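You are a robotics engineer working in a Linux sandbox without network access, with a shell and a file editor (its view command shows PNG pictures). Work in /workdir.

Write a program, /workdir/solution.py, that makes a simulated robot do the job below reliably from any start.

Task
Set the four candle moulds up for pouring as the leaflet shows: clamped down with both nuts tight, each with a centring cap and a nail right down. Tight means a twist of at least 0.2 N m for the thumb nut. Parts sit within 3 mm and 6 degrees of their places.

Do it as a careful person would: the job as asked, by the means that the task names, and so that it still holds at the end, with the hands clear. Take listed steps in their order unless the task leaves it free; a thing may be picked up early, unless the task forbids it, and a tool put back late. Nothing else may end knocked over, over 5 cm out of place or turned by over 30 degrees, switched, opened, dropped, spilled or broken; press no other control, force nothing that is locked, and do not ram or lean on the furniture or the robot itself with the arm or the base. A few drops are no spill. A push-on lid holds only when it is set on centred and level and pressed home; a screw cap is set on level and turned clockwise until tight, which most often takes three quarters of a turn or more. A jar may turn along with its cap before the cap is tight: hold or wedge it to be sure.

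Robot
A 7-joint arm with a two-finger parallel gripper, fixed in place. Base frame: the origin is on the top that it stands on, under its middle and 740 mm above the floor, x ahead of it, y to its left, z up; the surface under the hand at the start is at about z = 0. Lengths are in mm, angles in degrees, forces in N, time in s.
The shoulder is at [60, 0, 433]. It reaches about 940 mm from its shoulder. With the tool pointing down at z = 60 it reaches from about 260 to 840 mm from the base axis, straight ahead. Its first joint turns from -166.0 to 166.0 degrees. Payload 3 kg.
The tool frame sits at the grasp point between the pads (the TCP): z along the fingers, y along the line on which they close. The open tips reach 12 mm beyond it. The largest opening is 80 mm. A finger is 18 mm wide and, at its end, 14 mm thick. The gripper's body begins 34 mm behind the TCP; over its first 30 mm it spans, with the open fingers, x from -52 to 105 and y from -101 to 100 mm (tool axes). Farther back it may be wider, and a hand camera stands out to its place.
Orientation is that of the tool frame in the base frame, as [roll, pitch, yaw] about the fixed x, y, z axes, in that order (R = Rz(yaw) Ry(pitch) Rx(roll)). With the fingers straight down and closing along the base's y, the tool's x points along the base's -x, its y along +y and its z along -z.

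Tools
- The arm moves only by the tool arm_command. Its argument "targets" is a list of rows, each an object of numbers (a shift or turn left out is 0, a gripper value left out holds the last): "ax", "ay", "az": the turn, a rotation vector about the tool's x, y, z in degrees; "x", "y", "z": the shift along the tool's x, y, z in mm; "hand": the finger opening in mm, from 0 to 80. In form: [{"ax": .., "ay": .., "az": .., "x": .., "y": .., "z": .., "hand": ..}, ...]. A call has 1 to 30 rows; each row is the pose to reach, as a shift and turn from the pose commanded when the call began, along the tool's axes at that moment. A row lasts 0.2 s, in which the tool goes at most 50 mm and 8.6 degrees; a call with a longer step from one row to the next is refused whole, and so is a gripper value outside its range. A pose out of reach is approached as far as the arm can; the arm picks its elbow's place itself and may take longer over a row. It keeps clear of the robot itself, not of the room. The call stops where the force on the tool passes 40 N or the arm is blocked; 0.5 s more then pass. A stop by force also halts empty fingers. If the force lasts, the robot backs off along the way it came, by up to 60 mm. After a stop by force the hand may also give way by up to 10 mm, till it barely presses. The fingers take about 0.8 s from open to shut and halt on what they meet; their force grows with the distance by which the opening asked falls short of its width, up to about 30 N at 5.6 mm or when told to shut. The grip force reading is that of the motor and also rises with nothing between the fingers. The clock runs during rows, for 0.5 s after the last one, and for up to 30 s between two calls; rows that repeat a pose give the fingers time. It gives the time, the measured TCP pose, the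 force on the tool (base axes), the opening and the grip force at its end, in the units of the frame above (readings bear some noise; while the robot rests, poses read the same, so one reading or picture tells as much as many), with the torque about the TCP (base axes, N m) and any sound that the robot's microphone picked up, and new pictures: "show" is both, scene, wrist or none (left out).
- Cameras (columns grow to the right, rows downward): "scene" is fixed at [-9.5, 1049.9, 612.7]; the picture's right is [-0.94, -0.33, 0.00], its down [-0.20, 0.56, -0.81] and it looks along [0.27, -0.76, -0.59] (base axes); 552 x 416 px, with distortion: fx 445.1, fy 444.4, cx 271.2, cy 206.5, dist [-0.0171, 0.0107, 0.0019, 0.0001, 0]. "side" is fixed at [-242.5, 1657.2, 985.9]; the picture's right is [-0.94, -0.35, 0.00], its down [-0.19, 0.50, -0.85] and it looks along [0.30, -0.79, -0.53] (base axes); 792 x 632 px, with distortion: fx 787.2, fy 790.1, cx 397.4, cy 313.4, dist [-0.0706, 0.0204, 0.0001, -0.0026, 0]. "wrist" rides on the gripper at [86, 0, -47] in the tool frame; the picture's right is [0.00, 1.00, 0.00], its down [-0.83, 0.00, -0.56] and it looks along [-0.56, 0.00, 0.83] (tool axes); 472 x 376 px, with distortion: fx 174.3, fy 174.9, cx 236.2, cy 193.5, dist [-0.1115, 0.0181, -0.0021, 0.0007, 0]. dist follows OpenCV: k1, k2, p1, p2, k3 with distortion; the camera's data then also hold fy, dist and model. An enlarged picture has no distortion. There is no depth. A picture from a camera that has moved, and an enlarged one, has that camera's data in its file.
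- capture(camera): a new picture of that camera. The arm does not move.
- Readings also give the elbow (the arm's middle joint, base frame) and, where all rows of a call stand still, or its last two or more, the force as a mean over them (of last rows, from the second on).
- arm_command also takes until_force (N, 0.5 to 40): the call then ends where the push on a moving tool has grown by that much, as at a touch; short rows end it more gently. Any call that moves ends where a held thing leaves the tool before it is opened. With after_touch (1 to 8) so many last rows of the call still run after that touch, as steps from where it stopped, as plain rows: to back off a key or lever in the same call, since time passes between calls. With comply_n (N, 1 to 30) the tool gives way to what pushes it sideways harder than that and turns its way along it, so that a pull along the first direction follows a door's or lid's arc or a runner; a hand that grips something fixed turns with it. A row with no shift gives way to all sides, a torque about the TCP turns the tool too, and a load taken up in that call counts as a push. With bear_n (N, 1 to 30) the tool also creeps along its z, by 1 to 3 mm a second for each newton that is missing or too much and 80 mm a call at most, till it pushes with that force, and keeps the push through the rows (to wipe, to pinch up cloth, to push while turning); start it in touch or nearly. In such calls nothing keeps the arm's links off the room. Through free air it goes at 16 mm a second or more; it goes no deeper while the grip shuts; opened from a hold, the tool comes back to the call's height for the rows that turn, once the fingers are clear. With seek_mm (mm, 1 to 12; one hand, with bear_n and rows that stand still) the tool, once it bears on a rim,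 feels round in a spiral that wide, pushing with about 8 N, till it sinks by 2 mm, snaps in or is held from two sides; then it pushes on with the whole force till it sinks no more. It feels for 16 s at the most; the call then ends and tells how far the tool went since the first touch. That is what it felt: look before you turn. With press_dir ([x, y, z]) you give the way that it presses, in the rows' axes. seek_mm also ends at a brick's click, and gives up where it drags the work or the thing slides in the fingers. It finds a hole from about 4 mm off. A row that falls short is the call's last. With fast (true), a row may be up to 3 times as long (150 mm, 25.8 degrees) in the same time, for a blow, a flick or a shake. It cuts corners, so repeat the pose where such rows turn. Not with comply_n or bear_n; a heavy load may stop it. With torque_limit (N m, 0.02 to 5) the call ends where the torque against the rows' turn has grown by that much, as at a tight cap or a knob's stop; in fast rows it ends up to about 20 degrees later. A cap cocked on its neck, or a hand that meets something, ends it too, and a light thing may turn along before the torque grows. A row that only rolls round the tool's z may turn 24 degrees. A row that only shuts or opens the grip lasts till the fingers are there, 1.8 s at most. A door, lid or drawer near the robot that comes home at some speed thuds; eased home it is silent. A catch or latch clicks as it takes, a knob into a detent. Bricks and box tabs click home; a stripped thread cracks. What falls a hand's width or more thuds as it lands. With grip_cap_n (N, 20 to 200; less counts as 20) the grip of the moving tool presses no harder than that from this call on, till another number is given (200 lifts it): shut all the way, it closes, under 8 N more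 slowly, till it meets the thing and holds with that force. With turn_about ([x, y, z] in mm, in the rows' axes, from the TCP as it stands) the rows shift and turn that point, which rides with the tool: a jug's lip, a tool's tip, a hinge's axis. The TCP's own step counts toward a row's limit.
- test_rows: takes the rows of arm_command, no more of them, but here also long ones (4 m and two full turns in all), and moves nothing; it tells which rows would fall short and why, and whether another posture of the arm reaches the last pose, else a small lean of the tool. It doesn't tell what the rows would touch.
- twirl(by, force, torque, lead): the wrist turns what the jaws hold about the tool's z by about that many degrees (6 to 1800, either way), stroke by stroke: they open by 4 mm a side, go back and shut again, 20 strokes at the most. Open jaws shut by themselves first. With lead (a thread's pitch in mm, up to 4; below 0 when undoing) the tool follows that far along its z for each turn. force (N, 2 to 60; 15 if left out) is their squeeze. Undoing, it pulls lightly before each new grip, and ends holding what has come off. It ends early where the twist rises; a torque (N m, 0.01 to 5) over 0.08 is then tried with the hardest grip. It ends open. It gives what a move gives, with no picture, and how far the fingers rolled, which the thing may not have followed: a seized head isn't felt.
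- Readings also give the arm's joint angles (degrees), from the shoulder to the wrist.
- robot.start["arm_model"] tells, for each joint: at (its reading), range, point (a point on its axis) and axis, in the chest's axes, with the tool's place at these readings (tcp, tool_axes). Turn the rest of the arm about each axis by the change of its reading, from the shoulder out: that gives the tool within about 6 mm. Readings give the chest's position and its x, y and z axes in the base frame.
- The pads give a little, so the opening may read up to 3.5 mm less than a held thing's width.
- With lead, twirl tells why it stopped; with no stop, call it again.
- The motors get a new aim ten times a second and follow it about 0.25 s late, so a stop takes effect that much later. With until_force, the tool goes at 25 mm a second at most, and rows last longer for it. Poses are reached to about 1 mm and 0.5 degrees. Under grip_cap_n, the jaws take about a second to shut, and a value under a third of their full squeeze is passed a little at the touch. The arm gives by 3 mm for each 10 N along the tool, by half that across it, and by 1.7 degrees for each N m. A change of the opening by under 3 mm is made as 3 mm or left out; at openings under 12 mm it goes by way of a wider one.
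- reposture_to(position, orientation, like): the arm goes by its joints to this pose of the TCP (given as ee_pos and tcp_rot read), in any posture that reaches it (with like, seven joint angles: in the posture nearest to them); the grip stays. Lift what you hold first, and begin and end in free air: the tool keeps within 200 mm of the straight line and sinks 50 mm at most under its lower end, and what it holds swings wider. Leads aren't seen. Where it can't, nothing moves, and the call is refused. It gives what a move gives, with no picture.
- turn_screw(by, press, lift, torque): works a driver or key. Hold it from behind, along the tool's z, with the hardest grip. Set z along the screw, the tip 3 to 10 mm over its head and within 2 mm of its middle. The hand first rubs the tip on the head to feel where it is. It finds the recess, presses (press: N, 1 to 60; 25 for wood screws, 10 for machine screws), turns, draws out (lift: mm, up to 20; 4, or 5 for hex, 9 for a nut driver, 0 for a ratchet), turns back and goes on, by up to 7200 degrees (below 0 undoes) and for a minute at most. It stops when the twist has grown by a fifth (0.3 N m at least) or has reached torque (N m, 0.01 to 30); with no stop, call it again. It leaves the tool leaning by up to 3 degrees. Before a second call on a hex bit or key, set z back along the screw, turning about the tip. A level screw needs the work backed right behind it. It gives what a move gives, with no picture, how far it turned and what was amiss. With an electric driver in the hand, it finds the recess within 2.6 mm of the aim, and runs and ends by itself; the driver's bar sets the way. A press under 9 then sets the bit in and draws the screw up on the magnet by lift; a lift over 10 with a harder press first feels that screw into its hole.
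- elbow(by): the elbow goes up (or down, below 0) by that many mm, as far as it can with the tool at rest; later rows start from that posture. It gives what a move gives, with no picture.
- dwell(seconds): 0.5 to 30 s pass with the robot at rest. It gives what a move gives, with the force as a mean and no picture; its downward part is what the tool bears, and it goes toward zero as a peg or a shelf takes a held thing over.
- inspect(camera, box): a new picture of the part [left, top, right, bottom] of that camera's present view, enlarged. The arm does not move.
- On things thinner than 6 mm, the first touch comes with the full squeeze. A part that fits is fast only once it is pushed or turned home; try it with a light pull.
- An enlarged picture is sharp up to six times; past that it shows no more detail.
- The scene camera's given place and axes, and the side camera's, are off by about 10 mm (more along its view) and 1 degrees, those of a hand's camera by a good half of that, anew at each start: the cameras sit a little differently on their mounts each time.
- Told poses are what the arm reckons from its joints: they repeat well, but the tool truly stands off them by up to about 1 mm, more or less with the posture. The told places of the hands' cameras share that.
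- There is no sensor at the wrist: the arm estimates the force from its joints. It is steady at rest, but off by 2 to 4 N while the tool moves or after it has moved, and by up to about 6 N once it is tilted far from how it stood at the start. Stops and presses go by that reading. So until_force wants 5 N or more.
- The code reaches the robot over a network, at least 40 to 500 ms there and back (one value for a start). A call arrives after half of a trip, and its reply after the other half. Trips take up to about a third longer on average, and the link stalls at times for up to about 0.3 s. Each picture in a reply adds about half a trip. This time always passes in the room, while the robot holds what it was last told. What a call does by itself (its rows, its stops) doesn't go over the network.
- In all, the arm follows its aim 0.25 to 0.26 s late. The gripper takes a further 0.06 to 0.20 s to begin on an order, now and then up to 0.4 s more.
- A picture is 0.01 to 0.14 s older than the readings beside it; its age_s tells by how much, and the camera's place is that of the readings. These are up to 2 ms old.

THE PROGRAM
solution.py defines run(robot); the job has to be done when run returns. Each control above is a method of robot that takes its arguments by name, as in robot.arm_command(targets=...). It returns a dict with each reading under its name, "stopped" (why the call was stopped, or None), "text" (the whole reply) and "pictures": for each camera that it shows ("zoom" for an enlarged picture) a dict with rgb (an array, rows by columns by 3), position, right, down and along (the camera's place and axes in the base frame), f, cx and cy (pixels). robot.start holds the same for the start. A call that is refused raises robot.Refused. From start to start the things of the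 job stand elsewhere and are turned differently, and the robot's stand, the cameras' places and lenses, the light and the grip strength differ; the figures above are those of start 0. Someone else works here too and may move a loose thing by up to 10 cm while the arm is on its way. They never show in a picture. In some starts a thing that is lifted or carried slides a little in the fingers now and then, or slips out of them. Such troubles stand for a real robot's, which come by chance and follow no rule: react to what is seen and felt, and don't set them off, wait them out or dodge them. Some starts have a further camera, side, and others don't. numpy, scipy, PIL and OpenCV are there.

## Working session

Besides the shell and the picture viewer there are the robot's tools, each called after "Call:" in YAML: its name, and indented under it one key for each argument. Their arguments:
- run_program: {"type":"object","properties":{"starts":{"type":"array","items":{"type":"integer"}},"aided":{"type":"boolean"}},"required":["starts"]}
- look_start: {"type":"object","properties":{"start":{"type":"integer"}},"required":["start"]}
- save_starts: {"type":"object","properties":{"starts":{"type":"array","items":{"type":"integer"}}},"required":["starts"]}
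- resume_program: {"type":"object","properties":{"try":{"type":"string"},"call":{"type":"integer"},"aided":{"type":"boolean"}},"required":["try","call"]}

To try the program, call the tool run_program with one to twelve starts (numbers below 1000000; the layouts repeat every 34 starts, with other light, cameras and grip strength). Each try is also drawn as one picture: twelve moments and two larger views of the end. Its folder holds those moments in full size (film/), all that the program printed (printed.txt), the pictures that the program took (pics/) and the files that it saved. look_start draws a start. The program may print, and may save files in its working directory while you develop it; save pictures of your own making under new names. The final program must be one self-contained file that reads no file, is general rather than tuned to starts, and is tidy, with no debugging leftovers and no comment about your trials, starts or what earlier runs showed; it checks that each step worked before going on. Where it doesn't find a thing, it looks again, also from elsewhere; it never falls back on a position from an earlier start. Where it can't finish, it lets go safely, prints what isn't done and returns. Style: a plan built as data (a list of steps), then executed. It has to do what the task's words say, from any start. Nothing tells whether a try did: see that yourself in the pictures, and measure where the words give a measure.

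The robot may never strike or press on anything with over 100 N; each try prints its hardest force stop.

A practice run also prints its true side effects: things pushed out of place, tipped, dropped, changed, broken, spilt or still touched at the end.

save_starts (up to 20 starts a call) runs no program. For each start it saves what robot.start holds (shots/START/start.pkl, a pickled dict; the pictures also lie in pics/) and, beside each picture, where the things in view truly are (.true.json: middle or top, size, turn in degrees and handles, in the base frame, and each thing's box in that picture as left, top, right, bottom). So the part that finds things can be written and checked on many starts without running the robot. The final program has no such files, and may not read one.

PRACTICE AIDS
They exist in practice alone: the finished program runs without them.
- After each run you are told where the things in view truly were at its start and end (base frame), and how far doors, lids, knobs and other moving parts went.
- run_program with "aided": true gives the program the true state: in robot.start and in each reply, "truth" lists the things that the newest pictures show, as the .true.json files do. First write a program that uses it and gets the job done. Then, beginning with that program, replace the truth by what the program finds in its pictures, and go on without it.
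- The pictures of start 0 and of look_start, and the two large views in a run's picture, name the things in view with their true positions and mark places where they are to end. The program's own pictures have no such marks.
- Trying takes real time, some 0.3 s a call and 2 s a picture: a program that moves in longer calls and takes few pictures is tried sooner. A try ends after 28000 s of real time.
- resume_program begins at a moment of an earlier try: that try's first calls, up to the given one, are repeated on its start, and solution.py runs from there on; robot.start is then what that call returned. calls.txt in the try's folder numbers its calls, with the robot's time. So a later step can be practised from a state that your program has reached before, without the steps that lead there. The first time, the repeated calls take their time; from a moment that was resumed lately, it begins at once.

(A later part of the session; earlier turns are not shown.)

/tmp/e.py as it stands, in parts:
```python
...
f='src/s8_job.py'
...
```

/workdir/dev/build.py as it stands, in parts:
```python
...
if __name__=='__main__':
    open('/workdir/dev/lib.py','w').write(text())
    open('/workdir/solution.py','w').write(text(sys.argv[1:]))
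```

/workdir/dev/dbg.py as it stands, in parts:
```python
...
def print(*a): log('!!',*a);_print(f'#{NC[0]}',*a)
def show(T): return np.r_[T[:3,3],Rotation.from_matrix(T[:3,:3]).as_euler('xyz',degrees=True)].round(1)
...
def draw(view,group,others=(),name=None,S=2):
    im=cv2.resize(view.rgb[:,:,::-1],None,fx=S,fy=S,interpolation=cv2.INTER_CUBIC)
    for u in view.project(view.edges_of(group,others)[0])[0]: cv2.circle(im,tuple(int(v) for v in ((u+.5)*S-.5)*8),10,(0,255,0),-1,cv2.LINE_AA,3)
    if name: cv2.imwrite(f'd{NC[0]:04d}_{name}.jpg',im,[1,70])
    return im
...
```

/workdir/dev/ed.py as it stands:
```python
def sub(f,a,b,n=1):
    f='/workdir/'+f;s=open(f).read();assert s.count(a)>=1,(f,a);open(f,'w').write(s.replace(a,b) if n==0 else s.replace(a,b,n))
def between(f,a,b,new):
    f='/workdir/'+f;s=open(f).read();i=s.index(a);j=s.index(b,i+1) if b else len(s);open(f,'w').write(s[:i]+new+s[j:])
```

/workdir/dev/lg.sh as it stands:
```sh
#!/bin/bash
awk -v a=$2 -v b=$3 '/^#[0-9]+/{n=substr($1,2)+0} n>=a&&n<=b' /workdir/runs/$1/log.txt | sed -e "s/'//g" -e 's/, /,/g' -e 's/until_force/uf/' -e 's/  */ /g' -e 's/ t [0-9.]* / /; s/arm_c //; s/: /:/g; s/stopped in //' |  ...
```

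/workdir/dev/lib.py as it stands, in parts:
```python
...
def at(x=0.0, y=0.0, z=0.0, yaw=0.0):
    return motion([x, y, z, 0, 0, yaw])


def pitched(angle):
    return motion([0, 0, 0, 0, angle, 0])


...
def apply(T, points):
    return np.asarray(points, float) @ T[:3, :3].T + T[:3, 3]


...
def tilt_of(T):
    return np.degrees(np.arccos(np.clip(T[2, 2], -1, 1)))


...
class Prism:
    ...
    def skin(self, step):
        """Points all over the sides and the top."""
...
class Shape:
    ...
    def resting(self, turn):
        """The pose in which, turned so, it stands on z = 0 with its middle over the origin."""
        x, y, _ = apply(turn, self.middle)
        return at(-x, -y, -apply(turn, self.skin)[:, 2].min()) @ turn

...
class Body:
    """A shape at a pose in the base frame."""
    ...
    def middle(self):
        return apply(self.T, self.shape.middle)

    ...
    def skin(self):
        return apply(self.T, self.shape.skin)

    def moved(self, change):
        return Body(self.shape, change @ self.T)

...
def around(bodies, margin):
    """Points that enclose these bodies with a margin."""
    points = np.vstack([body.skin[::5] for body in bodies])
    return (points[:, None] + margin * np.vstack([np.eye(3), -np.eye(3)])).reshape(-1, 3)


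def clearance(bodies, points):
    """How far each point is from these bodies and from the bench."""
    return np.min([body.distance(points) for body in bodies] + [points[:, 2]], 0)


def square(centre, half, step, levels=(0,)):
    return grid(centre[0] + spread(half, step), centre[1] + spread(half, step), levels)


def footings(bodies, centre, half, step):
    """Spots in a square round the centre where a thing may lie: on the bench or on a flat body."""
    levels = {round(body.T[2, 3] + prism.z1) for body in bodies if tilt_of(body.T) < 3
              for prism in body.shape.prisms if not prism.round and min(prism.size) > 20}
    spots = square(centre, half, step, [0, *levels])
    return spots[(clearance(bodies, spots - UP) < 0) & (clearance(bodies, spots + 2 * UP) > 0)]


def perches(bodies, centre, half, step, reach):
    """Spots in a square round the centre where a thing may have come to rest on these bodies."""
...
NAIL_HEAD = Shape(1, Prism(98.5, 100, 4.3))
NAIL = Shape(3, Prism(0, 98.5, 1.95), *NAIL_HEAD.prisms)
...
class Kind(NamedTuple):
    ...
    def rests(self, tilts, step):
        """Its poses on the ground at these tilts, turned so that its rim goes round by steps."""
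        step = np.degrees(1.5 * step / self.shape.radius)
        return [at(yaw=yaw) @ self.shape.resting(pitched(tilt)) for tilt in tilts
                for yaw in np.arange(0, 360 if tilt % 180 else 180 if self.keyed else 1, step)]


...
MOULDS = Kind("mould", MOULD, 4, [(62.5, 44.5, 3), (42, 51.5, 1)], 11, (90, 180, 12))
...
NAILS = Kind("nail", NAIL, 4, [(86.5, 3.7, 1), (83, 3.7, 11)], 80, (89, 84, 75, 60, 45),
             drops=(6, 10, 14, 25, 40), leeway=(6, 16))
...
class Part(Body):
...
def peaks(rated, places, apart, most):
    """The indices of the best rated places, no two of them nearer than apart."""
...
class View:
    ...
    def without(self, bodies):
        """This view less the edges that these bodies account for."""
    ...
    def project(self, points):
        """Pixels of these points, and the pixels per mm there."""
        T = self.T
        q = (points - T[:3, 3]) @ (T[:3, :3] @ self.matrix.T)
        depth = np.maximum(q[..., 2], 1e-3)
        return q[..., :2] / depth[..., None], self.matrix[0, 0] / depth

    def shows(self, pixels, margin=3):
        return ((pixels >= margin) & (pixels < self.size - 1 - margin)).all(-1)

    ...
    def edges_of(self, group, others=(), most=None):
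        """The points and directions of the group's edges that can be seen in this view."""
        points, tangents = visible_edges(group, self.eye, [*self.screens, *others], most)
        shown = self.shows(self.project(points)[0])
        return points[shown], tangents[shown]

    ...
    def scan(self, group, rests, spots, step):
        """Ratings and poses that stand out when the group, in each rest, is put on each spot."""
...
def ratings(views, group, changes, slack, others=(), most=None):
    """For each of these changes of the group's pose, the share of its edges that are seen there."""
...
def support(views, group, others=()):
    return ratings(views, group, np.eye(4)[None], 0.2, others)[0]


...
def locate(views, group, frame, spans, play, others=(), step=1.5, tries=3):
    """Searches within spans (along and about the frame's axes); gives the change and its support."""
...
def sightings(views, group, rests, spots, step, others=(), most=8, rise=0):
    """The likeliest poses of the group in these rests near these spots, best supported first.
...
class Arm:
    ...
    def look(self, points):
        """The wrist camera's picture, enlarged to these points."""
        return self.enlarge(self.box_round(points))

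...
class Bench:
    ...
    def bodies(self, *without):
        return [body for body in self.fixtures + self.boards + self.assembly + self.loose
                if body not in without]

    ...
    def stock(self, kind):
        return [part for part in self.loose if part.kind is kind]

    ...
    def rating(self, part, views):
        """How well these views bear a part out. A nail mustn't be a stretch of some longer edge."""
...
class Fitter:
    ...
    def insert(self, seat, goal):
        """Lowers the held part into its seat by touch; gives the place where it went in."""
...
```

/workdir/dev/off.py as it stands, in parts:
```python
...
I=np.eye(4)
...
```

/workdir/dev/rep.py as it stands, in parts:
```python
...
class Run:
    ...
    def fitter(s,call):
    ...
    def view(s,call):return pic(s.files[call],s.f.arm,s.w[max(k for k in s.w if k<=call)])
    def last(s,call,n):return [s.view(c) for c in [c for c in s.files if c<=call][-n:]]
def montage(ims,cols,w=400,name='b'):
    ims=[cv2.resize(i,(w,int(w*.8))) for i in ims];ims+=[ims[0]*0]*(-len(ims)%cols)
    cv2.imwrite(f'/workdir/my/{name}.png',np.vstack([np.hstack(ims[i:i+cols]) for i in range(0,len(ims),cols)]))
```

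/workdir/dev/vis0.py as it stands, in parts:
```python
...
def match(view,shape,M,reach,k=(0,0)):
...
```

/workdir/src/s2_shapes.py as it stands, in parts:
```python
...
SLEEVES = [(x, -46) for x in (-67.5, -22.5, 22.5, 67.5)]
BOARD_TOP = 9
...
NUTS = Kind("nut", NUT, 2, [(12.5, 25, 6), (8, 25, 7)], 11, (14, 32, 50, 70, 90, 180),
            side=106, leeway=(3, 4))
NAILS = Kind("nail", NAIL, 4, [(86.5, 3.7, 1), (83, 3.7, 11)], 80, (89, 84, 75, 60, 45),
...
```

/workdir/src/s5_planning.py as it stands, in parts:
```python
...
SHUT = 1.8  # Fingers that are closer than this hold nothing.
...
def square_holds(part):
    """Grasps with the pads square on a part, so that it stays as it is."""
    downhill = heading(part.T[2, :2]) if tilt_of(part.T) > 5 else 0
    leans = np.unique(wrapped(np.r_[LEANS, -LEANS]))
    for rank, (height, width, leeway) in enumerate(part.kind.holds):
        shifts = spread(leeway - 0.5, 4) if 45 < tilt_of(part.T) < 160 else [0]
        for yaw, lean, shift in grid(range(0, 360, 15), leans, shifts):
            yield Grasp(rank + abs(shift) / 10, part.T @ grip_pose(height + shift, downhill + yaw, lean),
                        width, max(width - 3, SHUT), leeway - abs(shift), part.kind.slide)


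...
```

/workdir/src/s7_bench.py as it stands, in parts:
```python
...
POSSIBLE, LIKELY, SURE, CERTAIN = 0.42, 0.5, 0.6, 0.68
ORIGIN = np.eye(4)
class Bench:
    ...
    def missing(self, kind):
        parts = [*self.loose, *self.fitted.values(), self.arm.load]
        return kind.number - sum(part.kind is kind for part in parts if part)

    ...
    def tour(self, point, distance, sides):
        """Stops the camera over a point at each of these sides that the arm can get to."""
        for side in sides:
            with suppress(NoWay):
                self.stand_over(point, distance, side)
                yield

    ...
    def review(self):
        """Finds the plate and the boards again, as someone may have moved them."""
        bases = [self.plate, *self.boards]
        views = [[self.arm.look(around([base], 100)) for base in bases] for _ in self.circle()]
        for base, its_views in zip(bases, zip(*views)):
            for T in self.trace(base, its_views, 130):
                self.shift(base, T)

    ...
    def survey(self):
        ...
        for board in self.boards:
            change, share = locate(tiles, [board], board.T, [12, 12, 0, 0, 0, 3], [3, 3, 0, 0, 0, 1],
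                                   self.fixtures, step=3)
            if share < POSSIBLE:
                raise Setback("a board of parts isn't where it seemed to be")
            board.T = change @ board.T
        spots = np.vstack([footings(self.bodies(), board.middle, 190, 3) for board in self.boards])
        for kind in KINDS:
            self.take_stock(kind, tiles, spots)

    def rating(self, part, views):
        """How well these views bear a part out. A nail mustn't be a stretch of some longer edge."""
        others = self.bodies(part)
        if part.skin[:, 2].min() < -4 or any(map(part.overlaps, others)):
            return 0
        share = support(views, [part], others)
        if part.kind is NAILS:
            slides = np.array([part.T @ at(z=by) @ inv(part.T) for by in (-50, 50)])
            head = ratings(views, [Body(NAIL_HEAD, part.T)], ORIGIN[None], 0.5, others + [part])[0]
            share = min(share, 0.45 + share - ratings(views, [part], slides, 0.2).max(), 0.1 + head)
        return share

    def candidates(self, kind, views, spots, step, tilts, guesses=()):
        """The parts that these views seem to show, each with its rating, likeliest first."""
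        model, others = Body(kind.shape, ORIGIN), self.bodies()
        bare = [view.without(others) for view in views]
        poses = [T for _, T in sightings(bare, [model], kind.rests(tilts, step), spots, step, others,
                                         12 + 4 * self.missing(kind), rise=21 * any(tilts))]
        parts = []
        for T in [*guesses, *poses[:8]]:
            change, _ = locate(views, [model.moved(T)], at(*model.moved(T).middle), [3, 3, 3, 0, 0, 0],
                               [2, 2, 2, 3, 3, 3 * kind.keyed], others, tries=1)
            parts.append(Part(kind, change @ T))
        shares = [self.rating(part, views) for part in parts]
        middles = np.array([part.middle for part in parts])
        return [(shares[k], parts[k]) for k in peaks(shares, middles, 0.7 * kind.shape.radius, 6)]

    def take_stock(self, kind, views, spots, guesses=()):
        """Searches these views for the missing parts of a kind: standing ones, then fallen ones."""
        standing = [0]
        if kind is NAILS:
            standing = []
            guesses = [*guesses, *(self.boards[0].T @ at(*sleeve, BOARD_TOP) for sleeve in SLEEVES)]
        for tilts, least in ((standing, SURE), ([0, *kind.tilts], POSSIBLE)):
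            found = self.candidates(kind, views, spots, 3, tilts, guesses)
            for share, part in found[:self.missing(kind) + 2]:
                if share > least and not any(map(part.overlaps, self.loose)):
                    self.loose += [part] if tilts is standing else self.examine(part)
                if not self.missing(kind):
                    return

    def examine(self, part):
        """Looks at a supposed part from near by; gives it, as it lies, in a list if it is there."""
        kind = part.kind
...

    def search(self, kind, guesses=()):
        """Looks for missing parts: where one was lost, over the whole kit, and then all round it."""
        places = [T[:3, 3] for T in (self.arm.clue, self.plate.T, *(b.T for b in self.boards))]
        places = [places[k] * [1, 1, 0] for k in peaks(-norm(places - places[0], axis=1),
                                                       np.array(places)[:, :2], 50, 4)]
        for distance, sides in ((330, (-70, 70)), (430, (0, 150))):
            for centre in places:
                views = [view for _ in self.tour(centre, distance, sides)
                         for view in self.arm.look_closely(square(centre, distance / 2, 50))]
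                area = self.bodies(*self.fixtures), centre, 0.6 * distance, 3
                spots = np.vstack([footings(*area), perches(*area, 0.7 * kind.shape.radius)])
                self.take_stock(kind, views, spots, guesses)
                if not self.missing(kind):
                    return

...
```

```bash
cd /workdir && export OMP_NUM_THREADS=1 OPENBLAS_NUM_THREADS=1 && cat > dev/a2.py <<'E'
from rep import *
r=Run('019_start80');f=r.fitter(164);b=f.bench
m=[p for p in b.stock(MOULDS)];print([show(p.T) for p in m])
ims=[draw(r.view(c),m) for c in (168,175)]+[draw(r.view(c),[]) for c in (168,175)]
montage(ims,2,520)
E
python3 dev/a2.py; dev/lg.sh 019_start80 120 164 150| grep -v "^#.*repos" | tail -32; grep -h -A6 "grasp squar mould.*51.5" runs/01[5-9]*/log.txt | grep "0, 0, 0, 0, 0, 0, 0" | cut -c1-150 | head -20
```

```text
[array([304.79,  66.94,  34.81,  -0.06,  89.77,  32.92])]
 sight #125 0.86 [-0.3 -0.2 -0.2 -0. 0. 0. ] [344.6 50.1 9.3 0. -0.1 2. ]
#126 {uf:9,to:[-16,0,63,0,0,0]} [345.4,50.2,77.3] F [-0.6,-1.3,-1.5] w 58.1 0.0 [16,24,-2,160,21,12,-9] 
#127 {to:[0,0,0,0,0,0,0]} [345.4,50.1,77.3] F [-0.3,-1.2,-1.7] w 44.4 24.1 [16,24,-2,160,21,12,-9] 
#128 {to:[31,0,-115,0,0,0]} [344.8,49.9,195.4] F [-0.5,-1.0,-2.8] w 44.4 23.5 [22,-5,-14,166,1,34,6] 
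 DROP 35
#129 {to:[2,0,-5,0,35,0]} [344.8,50.2,200.9] F [0.2,-0.7,-3.7] w 44.4 23.9 [21,15,-13,142,7,74,-1] 
#130 {to:[56]} [344.9,50.0,200.7] F [0.2,-0.7,-2.8] w 56.4 0.0 [21,15,-13,142,7,74,-1] [heard:thud]
#131 {to:[0,0,0,0,0,0,0]} [344.9,50.0,200.6] F [0.1,-0.7,-2.8] w 0.0 16.8 [21,15,-13,142,7,74,-1] 
!! fit mould 3:the mould has left the fingers
#132 {to:[0,0,0,0,0,0,80]} [344.9,50.0,200.6] F [0.2,-0.7,-2.8] w 79.9 0.1 [21,15,-13,142,7,74,-1] 
 cand mould #142 8 1 6s 0.24 [302 171 56] 0; 0.19 [537 139 37] 0; 0.16 [507 88 35] 2; 0.11 [398 69 46] 1; 0.00 [200 285 41] 0;
 cand mould #142 8 4 29s 0.73 [334 85 35] 89; 0.31 [400 52 34] 89; 0.00 [200 285 41] 0; 0.00 [295 154 37] 96; 0.00 [511 81 17] 88;
 cand mould #148 3 4 3s 0.81 [333 85 35] 89;
 grasp squar mould [289. 4. 43.] tilt 0 24 9s (lean 25,[1.1,-0.6,44.7,180.0,25.0,-30.0],51.5,0.0,3.8)
#150 {to:[0,0,0,0,0,0,64]} [290.7,3.9,142.8] F [-1.1,-1.4,-2.0] w 64.1 0.1 [1,5,-3,169,24,31,-175] 
 sight #151 0.91 [ 0.3 0. -0.2 0. 0.1 0. ] [289.5 4.3 9.1 0. 0.2 0. ]
#152 {uf:9,to:[38,0,80,0,0,0]} [290.9,3.9,53.6] F [-0.9,-0.7,-2.4] w 64.1 0.1 [-4,29,5,160,40,16,-189] 
#153 {to:[0,0,0,0,0,0,0]} [290.8,3.8,53.7] F [-0.9,-1.1,-2.2] w 51.8 24.2 [-4,29,5,160,40,16,-189] 
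#154 {to:[-51,0,-108,0,0,0]} [290.1,3.5,172.8] F [-0.8,-1.4,-4.4] w 52.1 23.8 [2,-3,-5,170,18,37,-170] 
 sight_load #155 0.83 [-0.1 -0. 0.2 0.2 -0.1 -0. ] [289. 4.1 128.2 -0. 0.1 -0. ]
 sight_load #157 0.86 [ 0.5 -0.2 -0.1 -0. 0.3 0. ] [202.3 288.3 128.2 -0. -0.2 93. ]
 sight_assembly #157 0.81 [ 0.4 0.2 0.2 0. 0. -0. ] [241.7 253.3 0.2 0. 0. 93. ]
#158 {uf:9,to:[38,0,80,0,0,0]} [204.0,289.6,83.2] F [1.0,0.4,-0.8] w 51.8 24.0 [46,27,14,148,-14,32,-170] 
 sight_load #159 0.74 [-0.1 -0.1 0.1 -0.1 -0.3 0. ] [202.9 288.4 38.6 0.2 0. 92.8]
 sight_assembly #159 0.72 [-0.6 -0.2 -0.3 0. 0. 0.1] [241.9 252.8 -0.3 0. 0. 93.1]
#160 {uf:9,to:[5,1,12,0,0,0]} [203.5,289.1,70.1] F [1.1,0.3,-0.2] w 51.8 23.9 [47,29,13,148,-15,30,-169] 
#161 {uf:7,to:[8,0,17,0,0,0]} [204.1,289.2,54.6] F [0.8,0.9,-0.8] w 52.1 24.6 [48,32,12,146,-16,28,-168] row 10:touch 
#162 {to:[0,0,0,0,0,0,62]} [204.0,289.3,54.5] F [0.1,-1.0,-0.5] w 61.9 0.0 [48,32,12,146,-17,28,-168] 
#163 {to:[-19,0,-41,0,0,0]} [203.9,289.2,99.4] F [0.5,-0.5,-1.9] w 61.9 0.1 [44,24,16,150,-14,34,-170] 
 let_go #164 0.85 [ 0.2 0.5 -0.1 -0. 0. 0. ] [203.2 288.3 9.9 0. 0. 93.1]
== fit mould 4 #164
 grasp squar mould [333. 85. 35.] tilt 89 24 4s (lean 34,[-2.5,-0.0,44.2,180.0,-55.0,0.0],51.5,0.0,5.9)
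#153 arm_c {'to': [0, 0, 0, 0, 0, 0, 0]} t 331.3 [290.8, 3.8, 53.7] F [-0.9, -1.1, -2.2] w 51.8 24.2 [-4, 29, 5, 160, 40, 16, -189]   
#170 arm_c {'to': [0, 0, 0, 0, 0, 0, 0]} t 365.1 [342.1, 91.2, 37.7] F [1.1, 0.7, -0.7] w 44.9 21.5 [25, 36, -3, 143, -8, 36, -184]   
#177 arm_c {'to': [0, 0, 0, 0, 0, 0, 0]} t 385.8 [341.6, 91.1, 37.5] F [0.1, 1.8, -1.4] w 45.1 22.0 [32, 40, -8, 136, -2, 48, -8]   
#184 arm_c {'to': [0, 0, 0, 0, 0, 0, 0]} t 406.6 [341.2, 91.3, 37.5] F [0.9, 0.6, -1.4] w 44.6 22.3 [17, 36, 2, 143, -16, 36, -178]   
#191 arm_c {'to': [0, 0, 0, 0, 0, 0, 0]} t 427.2 [340.8, 89.8, 37.4] F [0.6, 0.0, -1.3] w 44.6 23.2 [31, 40, -7, 136, -4, 48, -7]   
#197 arm_c {'to': [0, 0, 0, 0, 0, 0, 0]} t 442.8 [341.0, 90.2, 37.5] F [-0.4, 1.1, -1.9] w 45.1 20.5 [25, 40, -3, 136, -8, 49, -3]   
#204 arm_c {'to': [0, 0, 0, 0, 0, 0, 0]} t 463.9 [340.7, 90.2, 37.1] F [0.2, -0.2, -0.6] w 44.9 22.0 [16, 36, 3, 143, -16, 36, -178]   
#152 arm_c {'to': [0, 0, 0, 0, 0, 0, 0]} t 299.4 [283.4, -7.0, 53.3] F [0.1, 2.8, 1.8] w 51.7 34.5 [-30, 31, 15, 159, -46, 21, -149]   
```

View /workdir/my/b.png

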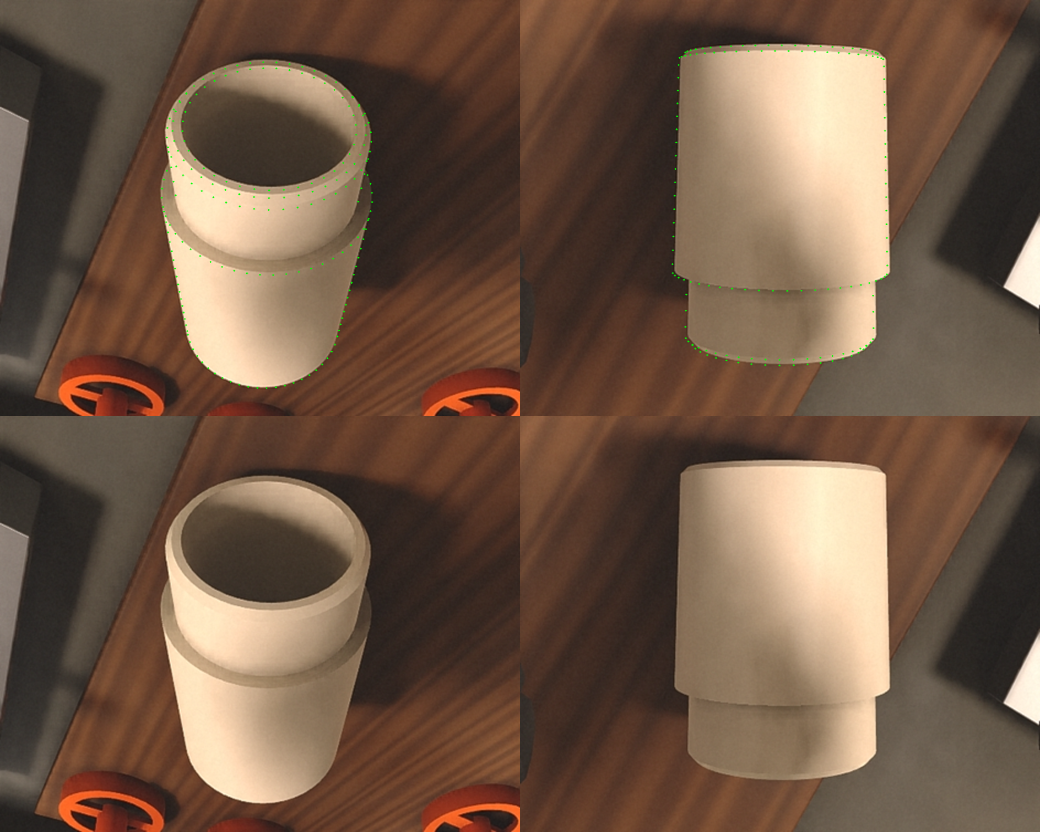

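```bash
cd /workdir && export OMP_NUM_THREADS=1 OPENBLAS_NUM_THREADS=1 && dev/lg.sh 019_start80 968 1200 170| grep -v "^#" | grep -v "sight" | head -50; cat > dev/a3.py <<'E'
from rep import *
r=Run('019_start80');f=r.fitter(924);b=f.bench
ims=[];m=np.array([345,528,12.])
for c in [c for c in r.files if 904<=c<=1003]:
    v=r.view(c);p,s=v.project(m[None])
    if v.shows(p,40)[0] and s[0]>0:
        print(c,s,end=';')
        x,y=p[0].astype(int);h=int(75*s[0]);im=cv2.copyMakeBorder(v.rgb[:,:,::-1],h,h,h,h,0)[y:y+2*h,x:x+2*h];ims.append(im)
montage(ims[:12],4,300)
E
python3 dev/a3.py
```

```text
 cand nail #977 3 6 3s 0.39 [507 359 42] 59; 0.31 [533 369 7] 83;
 cand nail #987 8 0 1s 0.49 [207 222 67] 1; 0.00 [273 581 56] 0; 0.00 [276 538 61] 1; 0.00 [274 494 59] 1; 0.00 [272 449 59] 1;
 cand nail #987 8 6 88s 0.49 [207 222 67] 1; 0.34 [481 310 18] 89; 0.33 [484 210 10] 85; 0.29 [326 498 59] 43; 0.00 [273 581 56] 0;
 cand nail #993 3 6 3s 0.19 [200 211 79] 1; 0.00 [202 216 40] 59; 0.00 [214 243 64] 45;
 cand nail #1003 8 0 1s 0.00 [202 216 61] 2; 0.00 [273 581 56] 0; 0.00 [272 536 56] 0; 0.00 [270 491 56] 0; 0.00 [274 448 61] 0;
 cand nail #1003 8 6 64s 0.34 [519 223 53] 45; 0.22 [485 97 11] 78; 0.00 [202 216 61] 2; 0.00 [273 581 56] 0; 0.00 [272 536 56] 0;
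!! LOST nail
 grasp squar nail [275. 539. 58.] tilt 1 120 14s (lean 13,[0.2,0.8,89.4,180.0,15.0,75.0],3.7,0.0,3.4)
 let_go #1020 0.75 [-1.8 -1.6 -2.1 -1.7 1.3 -0. ] [203. 217.2 11.9 -2.1 0.5 -25.5]
== fit nail 2 #1020
 grasp squar nail [274. 494. 58.] tilt 0 120 9s (lean 0,[0.0,0.0,89.5,-180.0,0.0,120.0],3.7,0.0,2.1)
 DROP 0
!! fit nail 2:the nail has left the fingers
 cand nail #1039 8 0 1s 0.82 [274 495 59] 3; 0.04 [277 584 58] 1; 0.00 [277 223 61] 0; 0.00 [271 536 55] 1; 0.00 [271 450 58] 0;
 grasp squar nail [274. 495. 59.] tilt 3 120 10s (lean 3,[-0.0,0.0,89.5,180.0,0.0,30.0],3.7,0.0,2.1)
 let_go #1056 0.80 [-0.2 -2. -1. 0.2 -0.1 0. ] [ 279.5 224.8 13. -0.1 0.3 -130.4]
== fit nail 3 #1056
 grasp squar nail [272. 450. 58.] tilt 0 120 9s (lean 0,[-0.0,-0.0,89.5,180.0,0.0,0.0],3.7,0.0,1.9)
 let_go #1073 0.85 [-0.2 0.1 -1.8 0.7 0.7 -0. ] [199.3 294.4 12.2 -0.2 1. -55.8]
== press nail 1 home #1073
== press nail 2 home #1079
== press nail 3 home #1084
!! The moulds are ready for pouring.
905 [1.64];909 [1.44];911 [1.45];917 [1.67];920 [1.4];922 [1.41];930 [1.14];951 [1.12];953 [1.15];958 [1.08];961 [1.03];963 [1.05];966 [1.11];968 [1.1];982 [1.34];
```

View /workdir/my/b.png

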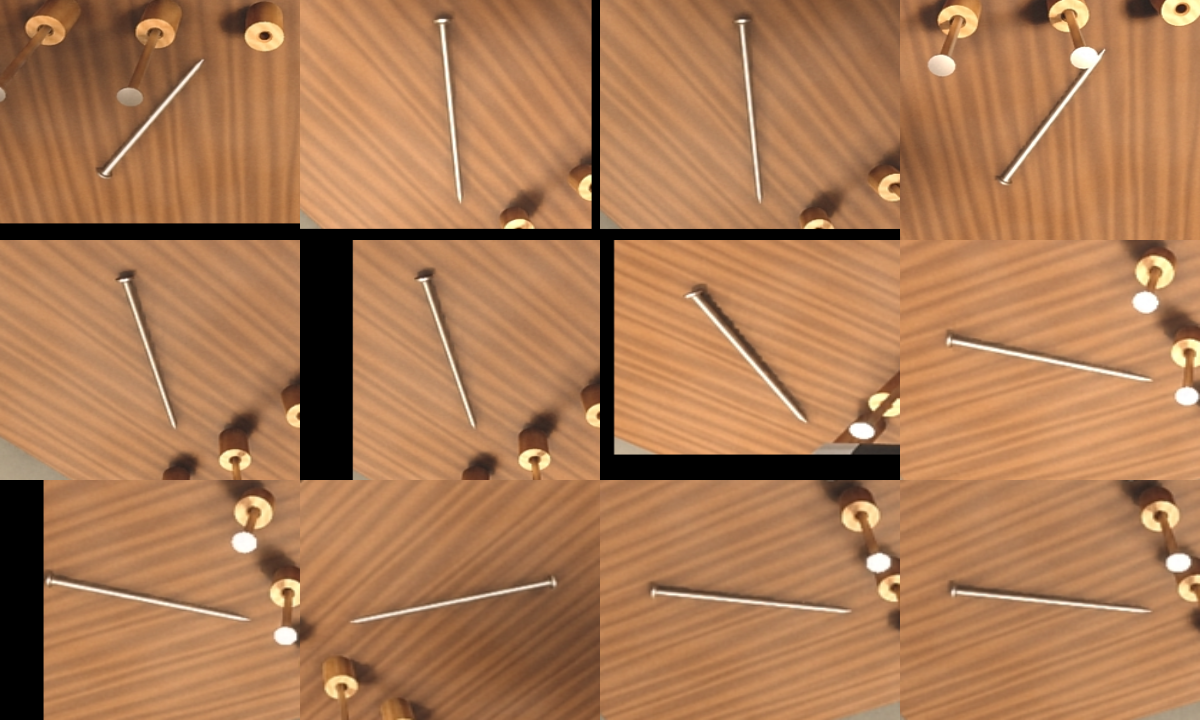

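```bash
cd /workdir && export OMP_NUM_THREADS=1 OPENBLAS_NUM_THREADS=1 && cat > dev/a4.py <<'E'
from rep import *
r=Run('019_start80');f=r.fitter(914);b=f.bench
views=r.last(914,8);others=b.bodies()
best=None
for yaw in range(0,360,5):
    p=Part(NAILS,at(345,528,9,yaw)@NAIL.resting(pitched(88.5)))
    s=ratings(views,[p],I[None],2,others)[0]
    if not best or s>best[0]:best=s,yaw
print(best)
for y in (best[1],best[1]+180):
    p=Part(NAILS,at(345,528,9,y)@NAIL.resting(pitched(88.5)))
    ch,s=locate(views,[p],at(*p.middle),[4,4,0,0,0,4],[2,2,1,1,1,3],others);p.T=ch@p.T
    print(y,s,p.middle,b.rating(p,views),[round(support([v],[p],others),2) for v in views],ratings(views,[Body(NAIL_HEAD,p.T)],I[None],.5,others+[p]),ratings(views,[p],np.array([p.T@at(z=by)@inv(p.T) for by in(-50,50)]),.2))
bare=[v.without(others) for v in views]
area=b.bodies(*b.fixtures),np.array([277,584,0]),198,3
spots=np.vstack([footings(*area),perches(*area,35)])
for tl in ([89],[0,*NAILS.tilts]):
    hits=[(*h,k) for k,v in enumerate(bare) for h in v.scan([Body(NAIL,I)],NAILS.rests(tl,3),spots,3)]
    hits.sort(key=lambda h:-h[0]);print(len(hits))
    for n,(s,T,k) in enumerate(hits):
        m=apply(T,NAIL.middle)
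        if n<8 or norm(m-p.middle)<25:print(n,'%.2f'%s,k,m,int(tilt_of(T)))
ims=[]
for k in (1,4):
    ims+=[draw(views[k],[p]),cv2.cvtColor(np.uint8((bare[k].edge_distance==0).any(0))*255,8)]
montage(ims,2,560)
E
python3 dev/a4.py
```

```text
(np.float64(0.7871294592863106), 325)
325 0.618871400225638 [345.21 526.34  11.18] 0.513229563438464 [np.float64(0.57), np.float64(0.0), np.float64(0.29), np.float64(0.6), np.float64(0.66), np.float64(0.6), np.float64(0.68), np.float64(0.11)] [0.41] [0.2  0.22]
505 0.523192712106398 [344.5  526.88  11.69] 0.18194787523516598 [np.float64(0.47), np.float64(0.0), np.float64(0.18), np.float64(0.57), np.float64(0.51), np.float64(0.6), np.float64(0.52), np.float64(0.11)] [0.08] [0.2  0.19]
437
0 0.66 0 [343.   527.    12.43] 89
1 0.65 3 [346.   527.    12.43] 89
2 0.62 5 [346.   527.    12.43] 89
3 0.51 0 [316.   539.    43.43] 89
4 0.51 4 [289.   722.     3.43] 89
5 0.51 0 [346.   524.    12.43] 89
6 0.51 5 [346.   569.    12.43] 89
7 0.50 2 [337.   569.    12.43] 89
8 0.50 0 [325.   539.    12.43] 89
9 0.49 3 [349.   524.    12.43] 89
10 0.49 5 [349.   524.    12.43] 89
14 0.47 5 [337.   533.    12.43] 89
22 0.45 0 [358.   539.    12.43] 89
28 0.43 3 [331.   536.    12.43] 89
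34 0.42 3 [358.   518.    12.43] 89
45 0.40 3 [337.   533.    12.43] 89
60 0.38 3 [337.   530.    12.43] 89
94 0.36 3 [364.   515.    12.43] 89
165 0.33 6 [331.   536.    12.43] 89
220 0.31 3 [364.   539.    12.43] 89
261 0.29 3 [337.   545.    12.43] 89
439
0 0.66 0 [343.   527.    12.43] 89
1 0.65 3 [346.   527.    12.43] 89
2 0.63 0 [316.   539.    46.91] 84
3 0.63 5 [343.   527.    15.91] 84
4 0.61 0 [319.   539.    35.46] 59
5 0.60 5 [349.   524.    35.46] 59
6 0.58 0 [364.   500.    45.55] 45
7 0.57 0 [346.   524.    23.57] 75
10 0.55 3 [349.   524.    35.46] 59
12 0.54 0 [331.   533.    23.57] 75
32 0.50 3 [337.   533.    23.57] 74
37 0.50 0 [325.   539.    12.43] 89
94 0.43 3 [331.   536.    12.43] 89
153 0.40 3 [361.   518.    23.57] 75
242 0.35 3 [340.   512.    23.57] 75
```

View /workdir/my/b.png

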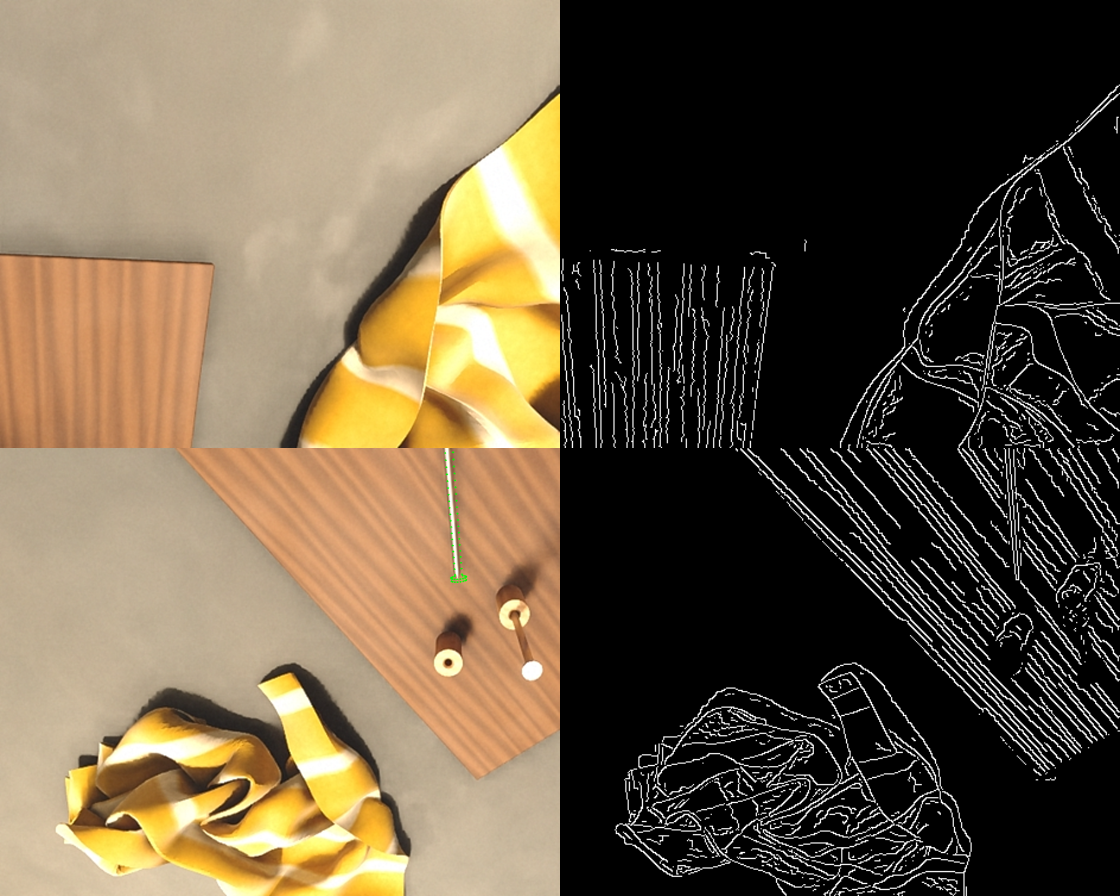

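```bash
cd /workdir && export OMP_NUM_THREADS=1 OPENBLAS_NUM_THREADS=1 && cp -r src my/src_ctx7 && cat > /tmp/e.py <<'E'
import sys;sys.path.insert(0,'/workdir/dev')
from ed import *
between('src/s7_bench.py','    def rating(self','    def search(self','''    def rating(self, part, views):
        """How well these views bear a part out.

        It should rest on something, and a nail mustn't be a stretch of some longer edge.
        """
        others = self.bodies(part)
        gap = clearance(others, part.skin).min()
        if gap < -2.5 or any(map(part.overlaps, others)):
            return -1
        share = support(views, [part], others)
        if part.kind is NAILS:
            slides = np.array([part.T @ at(z=by) @ inv(part.T) for by in (-50, 50)])
            head = ratings(views, [Body(NAIL_HEAD, part.T)], ORIGIN[None], 0.5, others + [part])[0]
            share = min(share, 0.45 + share - ratings(views, [part], slides, 0.2).max(), 0.2 + head)
        return share - 0.03 * np.clip(gap - 2, 0, 6)

    def candidates(self, kind, views, spots, step, tilts, guesses=()):
        """The parts that these views seem to show, each with its rating, likeliest first."""
        model, others = Body(kind.shape, ORIGIN), self.bodies()
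        found = sightings([view.without(others) for view in views], [model], kind.rests(tilts, step),
                          spots, step, others, 16 + 4 * self.missing(kind), rise=21 * any(tilts))
        poses = [*guesses, *(T for _, T in found)]
        if any(tilts):
            poses += [T @ at(*2 * kind.shape.middle) @ pitched(180) for T in poses]
        parts = []
        for T in poses:
            change, _ = locate(views, [model.moved(T)], T @ at(*kind.shape.middle), [2, 2, 6, 0, 0, 0],
                               [2, 2, 2, 3, 3, 3 * kind.keyed], others, step=2, tries=1)
            parts.append(Part(kind, change @ T))
        shares = [self.rating(part, views) for part in parts]
        middles = np.array([part.middle for part in parts])
        return [(shares[k], parts[k]) for k in peaks(shares, middles, 0.7 * kind.shape.radius, 6)]

    def take_stock(self, kind, views, spots, guesses=(), trusted=1):
        """Searches these views for the missing parts of a kind: standing ones, then fallen ones.

        Each is examined from near by, unless it stands and is rated over trusted.
        """
        standing = [0]
        if kind is NAILS:
            standing = []
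            guesses = [*guesses, *(self.boards[0].T @ at(*sleeve, BOARD_TOP) for sleeve in SLEEVES)]
        for tilts, least in ((standing, SURE), ([0, *kind.tilts], POSSIBLE)):
            found = self.candidates(kind, views, spots, 3, tilts, guesses)
            for share, part in found[:self.missing(kind) + 2]:
                if share > least and self.missing(kind) and not any(map(part.overlaps, self.loose)):
                    self.loose += [part] if tilts is standing and share > trusted else self.examine(part)
            if not self.missing(kind):
                return

    def examine(self, part):
        """Looks at a supposed part from near by; gives it, as it lies, in a list if it is there."""
        kind = part.kind
        views = [self.arm.look(around([part], 20))
                 for _ in self.tour(part.middle, 170 + kind.shape.radius, (-100, 0, 100))]
        step = max(1.5, kind.shape.radius / 25)
        spots = square(part.middle, 12, step, [part.skin[:, 2].min()])
        found = self.candidates(kind, views, spots, step, [0, *kind.tilts], [part.T])
        return [part for share, part in found[:1] if share > LIKELY]

''')
sub('src/s7_bench.py','self.take_stock(kind, tiles, spots)','self.take_stock(kind, tiles, spots, trusted=SURE)')
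sub('src/s7_bench.py','''                if not self.missing(kind):
                    return

    def sight(''','''                if not self.missing(kind):
                    return
            self.review()

    def sight(''')
sub('src/s5_planning.py','''    for rank, (height, width, leeway)''','''    least = max(min(width for _, width, _ in part.kind.holds) - 3, SHUT)
    for rank, (height, width, leeway)''')
sub('src/s5_planning.py','width, max(width - 3, SHUT), leeway','width, least, leeway')
sub('src/s2_shapes.py','leeway=(3, 4)','leeway=(9, 8)')
E
python3 /tmp/e.py && python3 dev/build.py && cat > dev/a5.py <<'E'
from rep import *
def go(run,call,kind,centre=None,dist=330,ex=None):
    r=Run(run);f=r.fitter(call);b=f.bench;t=time.time()
    if ex is None:
        views=r.last(call,8);area=b.bodies(*b.fixtures),np.array([*centre,0]),.6*dist,3
        spots=np.vstack([footings(*area),perches(*area,.7*kind.shape.radius)])
        o=b.candidates(kind,views,spots,3,[0,*kind.tilts])
    else:
        step=max(1.5,kind.shape.radius/25);o=b.candidates(kind,r.last(call,3),square(ex,12,step,[ex[2]]),step,[0,*kind.tilts])
    print(run,call,kind.name,'%.0fs'%(time.time()-t),*['%.2f %s %d;'%(s,p.middle.round().astype(int),tilt_of(p.T)) for s,p in o[:4]],flush=True)
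A,B='019_start80','019_start89'
J=[(A,914,NAILS,(277,584)),(B,293,NUTS,(160,590)),(A,924,NAILS,(320,515)),(B,303,NUTS,(324,532)),(A,960,NAILS,(277,584),430),(A,142,MOULDS,(345,50)),
(A,148,MOULDS,None,0,(333,85,9)),(A,688,NUTS,None,0,(250,349,36)),(A,763,NUTS,None,0,(218,357,38)),(A,950,NAILS,None,0,(273,153,22)),(A,977,NAILS,None,0,(507,359,10)),(A,301,NUTS,(213,432))]
if __name__=='__main__':
  for j in J[int(sys.argv[1])::2]:go(*j)
E
(python3 dev/a5.py 0 & python3 dev/a5.py 1; wait); dev/lg.sh 019_start80 343 380 170 | grep -v "^#" | head
```

```text
019_start89 293 nut 27s 0.65 [135 589  10] 165; 0.39 [242 687  14] 68; 0.34 [309 691  11] 50; 0.32 [134 769  12] 71;
019_start80 914 nail 47s 0.33 [213 684  37] 133; 0.32 [325 540  26] 98; 0.17 [236 718  56] 135; 0.09 [350 511  65] 136;
019_start89 303 nut 26s 0.65 [137 588  10] 179; 0.58 [521 443  16] 70; 0.38 [248 564  21] 93; 0.30 [262 709  15] 129;
019_start80 142 mould 32s 0.73 [334  85  35] 89; 0.31 [400  52  34] 89; 0.13 [378  87  39] 88; 0.09 [397  18  52] 92;
019_start80 688 nut 5s 0.48 [252 362  51] 74; 0.33 [248 333  42] 31; 0.16 [241 359  37] 115; -1.00 [242 339  55] 87;
019_start80 950 nail 4s 0.16 [263 151  35] 103; 0.13 [283 172  57] 66;
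019_start80 924 nail 50s 0.63 [344 523  23] 102; 0.34 [235 698  26] 58; 0.33 [312 721  35] 133; 0.20 [317 682  39] 41;
019_start80 301 nut 31s 0.70 [233 478  17] 178; 0.54 [374 398  32] 82; 0.13 [237 447  35] 91; -1.00 [295 405  -9] 96;
019_start80 960 nail 77s 0.52 [350 505  50] 137; 0.34 [279 748  26] 58; 0.26 [291 792  44] 133; 0.21 [354 543  55] 46;
019_start80 148 mould 4s 0.82 [333  85  35] 89;
019_start80 763 nut 5s 0.39 [212 360  36] 102; 0.39 [235 365  52] 101; 0.27 [221 368  52] 74; 0.07 [226 373  65] 87;
019_start80 977 nail 4s 0.29 [507 361  42] 44; -1.00 [528 368   3] 59;
 cand nut #353 8 1 5s 0.74 [234 479 17] 1; 0.46 [204 294 20] 1; 0.26 [278 458 82] 1; 0.00 [234 341 83] 0; 0.00 [256 457 14] 2;
 grasp squar nut [234. 479. 17.] tilt 1 24 2s (lean 13,[-0.8,0.2,15.9,180.0,-15.0,-15.0],25,0.0,2.9)
 sight #356 0.54 [ 0.4 -0.8 -0.2 -0.3 -0.2 0. ] [233.9 478.1 8.7 0.8 0.6 8. ]
 sight_load #360 0.68 [ 1.2 -0.1 -5.3 0.4 0.9 -0. ] [233. 477.9 122.9 0.3 0. 8.1]
 sight_load #363 0.69 [-0.2 -0.2 -0.1 0.2 -0.2 0. ] [237.4 342.4 127.9 -0.3 0.1 -41.6]
 sight_assembly #363 0.76 [ 0.3 0.3 -0.4 0. 0. -0.1] [242.4 252.6 -0.4 0. 0. 93. ]
 sight_load #365 0.66 [ 0.3 0.3 0. -0. -0.3 -0. ] [237.4 342.5 103.5 0.1 0.4 -42.2]
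 sight_assembly #365 0.72 [ 0.2 -0. -0.1 0. 0. -0.1] [242.4 252.4 -0.1 0. 0. 92.9]
 let_go #370 0.68 [-0.2 0.1 -4.4 -0.2 0.2 -0. ] [237.5 342.4 71. -0.3 0. -42.1]
 grasp squar nut [238. 342. 79.] tilt 0 24 2s (lean 0,[0.0,0.0,15.5,180.0,0.0,-75.0],25,0.0,0.3)
```

```bash
cd /workdir && export OMP_NUM_THREADS=1 OPENBLAS_NUM_THREADS=1 && cat > dev/a6.py <<'E'
from rep import *
ims=[]
for run in ('019_start80','019_start89'):
    r=Run(run);L=open(r.dir+'/log.txt').read().split('\n');step='';n=0
    for l in L:
        if l.startswith('=='):step=l
        m=re.match(r' +(sight|let_go) #(\d+) (\S+) \[.*\] \[(.*)\]',l)
        if m and 'fit nut' in step and float(m[3])>.45 and n<11:
            n+=1;c=int(m[2]);f=r.fitter(c);b=f.bench;x=np.array(m[4].split(),float);v=r.view(c);o=b.bodies(*b.stock(NUTS));out=[]
            for flip in(0,1):
                q=Part(NUTS,at(*x[:3])@(at(z=21)@pitched(180) if flip else I))
                ch,s=locate([v],[q],at(*q.middle),[3,3,0,0,0,0],[2,2,.3,0,0,0],o);q.T=ch@q.T;cnt=len(v.edges_of([q],o)[0])
                hull=cv2.convexHull(np.int32(v.project(q.skin)[0]));mask=np.zeros(v.rgb.shape[:2],np.uint8);cv2.fillConvexPoly(mask,hull,1)
                a=((v.edge_distance==0).any(0)*mask).sum();u=((v.without([q]).edge_distance==0).any(0)*mask).sum()
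                out.append('%.2f n%d m%.2f un%.2f'%(s,cnt,s*(cnt/120)**.5,u/a))
                if c in(306,356,319) or n==1:ims.append(draw(v,[q],o,3))
            print(run,c,m[1],x[2],out)
montage(ims[:12],4,300)
E
python3 dev/a6.py
```

```text
019_start80 248 sight 8.8 ['0.81 n117 m0.80 un0.24', '0.50 n155 m0.56 un0.40']
019_start80 267 sight 8.8 ['0.76 n117 m0.75 un0.11', '0.46 n155 m0.52 un0.35']
019_start80 280 let_go 75.7 ['0.86 n86 m0.73 un0.23', '0.48 n122 m0.48 un0.39']
019_start80 284 sight 8.7 ['0.89 n111 m0.86 un0.12', '0.55 n154 m0.62 un0.33']
019_start80 356 sight 8.7 ['0.55 n111 m0.53 un0.54', '0.64 n156 m0.73 un0.26']
019_start80 370 let_go 71.0 ['0.66 n112 m0.64 un0.72', '0.68 n150 m0.76 un0.57']
019_start80 374 sight 71.0 ['0.75 n112 m0.72 un0.61', '0.67 n151 m0.75 un0.48']
019_start80 387 let_go 71.0 ['0.69 n112 m0.67 un0.63', '0.65 n150 m0.73 un0.49']
019_start80 391 sight 71.0 ['0.76 n112 m0.74 un0.61', '0.68 n151 m0.77 un0.49']
019_start80 404 let_go 70.9 ['0.73 n112 m0.70 un0.63', '0.66 n151 m0.74 un0.51']
019_start80 408 sight 70.8 ['0.73 n112 m0.70 un0.61', '0.67 n151 m0.75 un0.48']
019_start89 239 sight 9.1 ['0.80 n117 m0.79 un0.34', '0.51 n155 m0.58 un0.46']
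019_start89 258 sight 8.9 ['0.84 n116 m0.82 un0.06', '0.53 n154 m0.60 un0.27']
019_start89 271 let_go 75.2 ['0.88 n104 m0.82 un0.25', '0.52 n143 m0.57 un0.43']
019_start89 276 sight 12.2 ['0.10 n111 m0.09 un0.89', '0.10 n150 m0.12 un0.87']
019_start89 306 sight -3.1 ['0.69 n115 m0.67 un0.52', '0.66 n153 m0.74 un0.34']
019_start89 319 let_go 70.2 ['0.72 n112 m0.70 un0.64', '0.70 n147 m0.77 un0.48']
019_start89 323 sight 70.3 ['0.76 n112 m0.73 un0.61', '0.69 n151 m0.77 un0.46']
019_start89 338 let_go 71.1 ['0.72 n112 m0.69 un0.62', '0.73 n147 m0.81 un0.48']
019_start89 342 sight 71.0 ['0.74 n112 m0.71 un0.61', '0.73 n151 m0.81 un0.47']
019_start89 355 let_go 70.6 ['0.73 n112 m0.71 un0.67', '0.73 n151 m0.82 un0.52']
019_start89 359 sight 70.7 ['0.77 n112 m0.75 un0.62', '0.71 n151 m0.79 un0.47']
```

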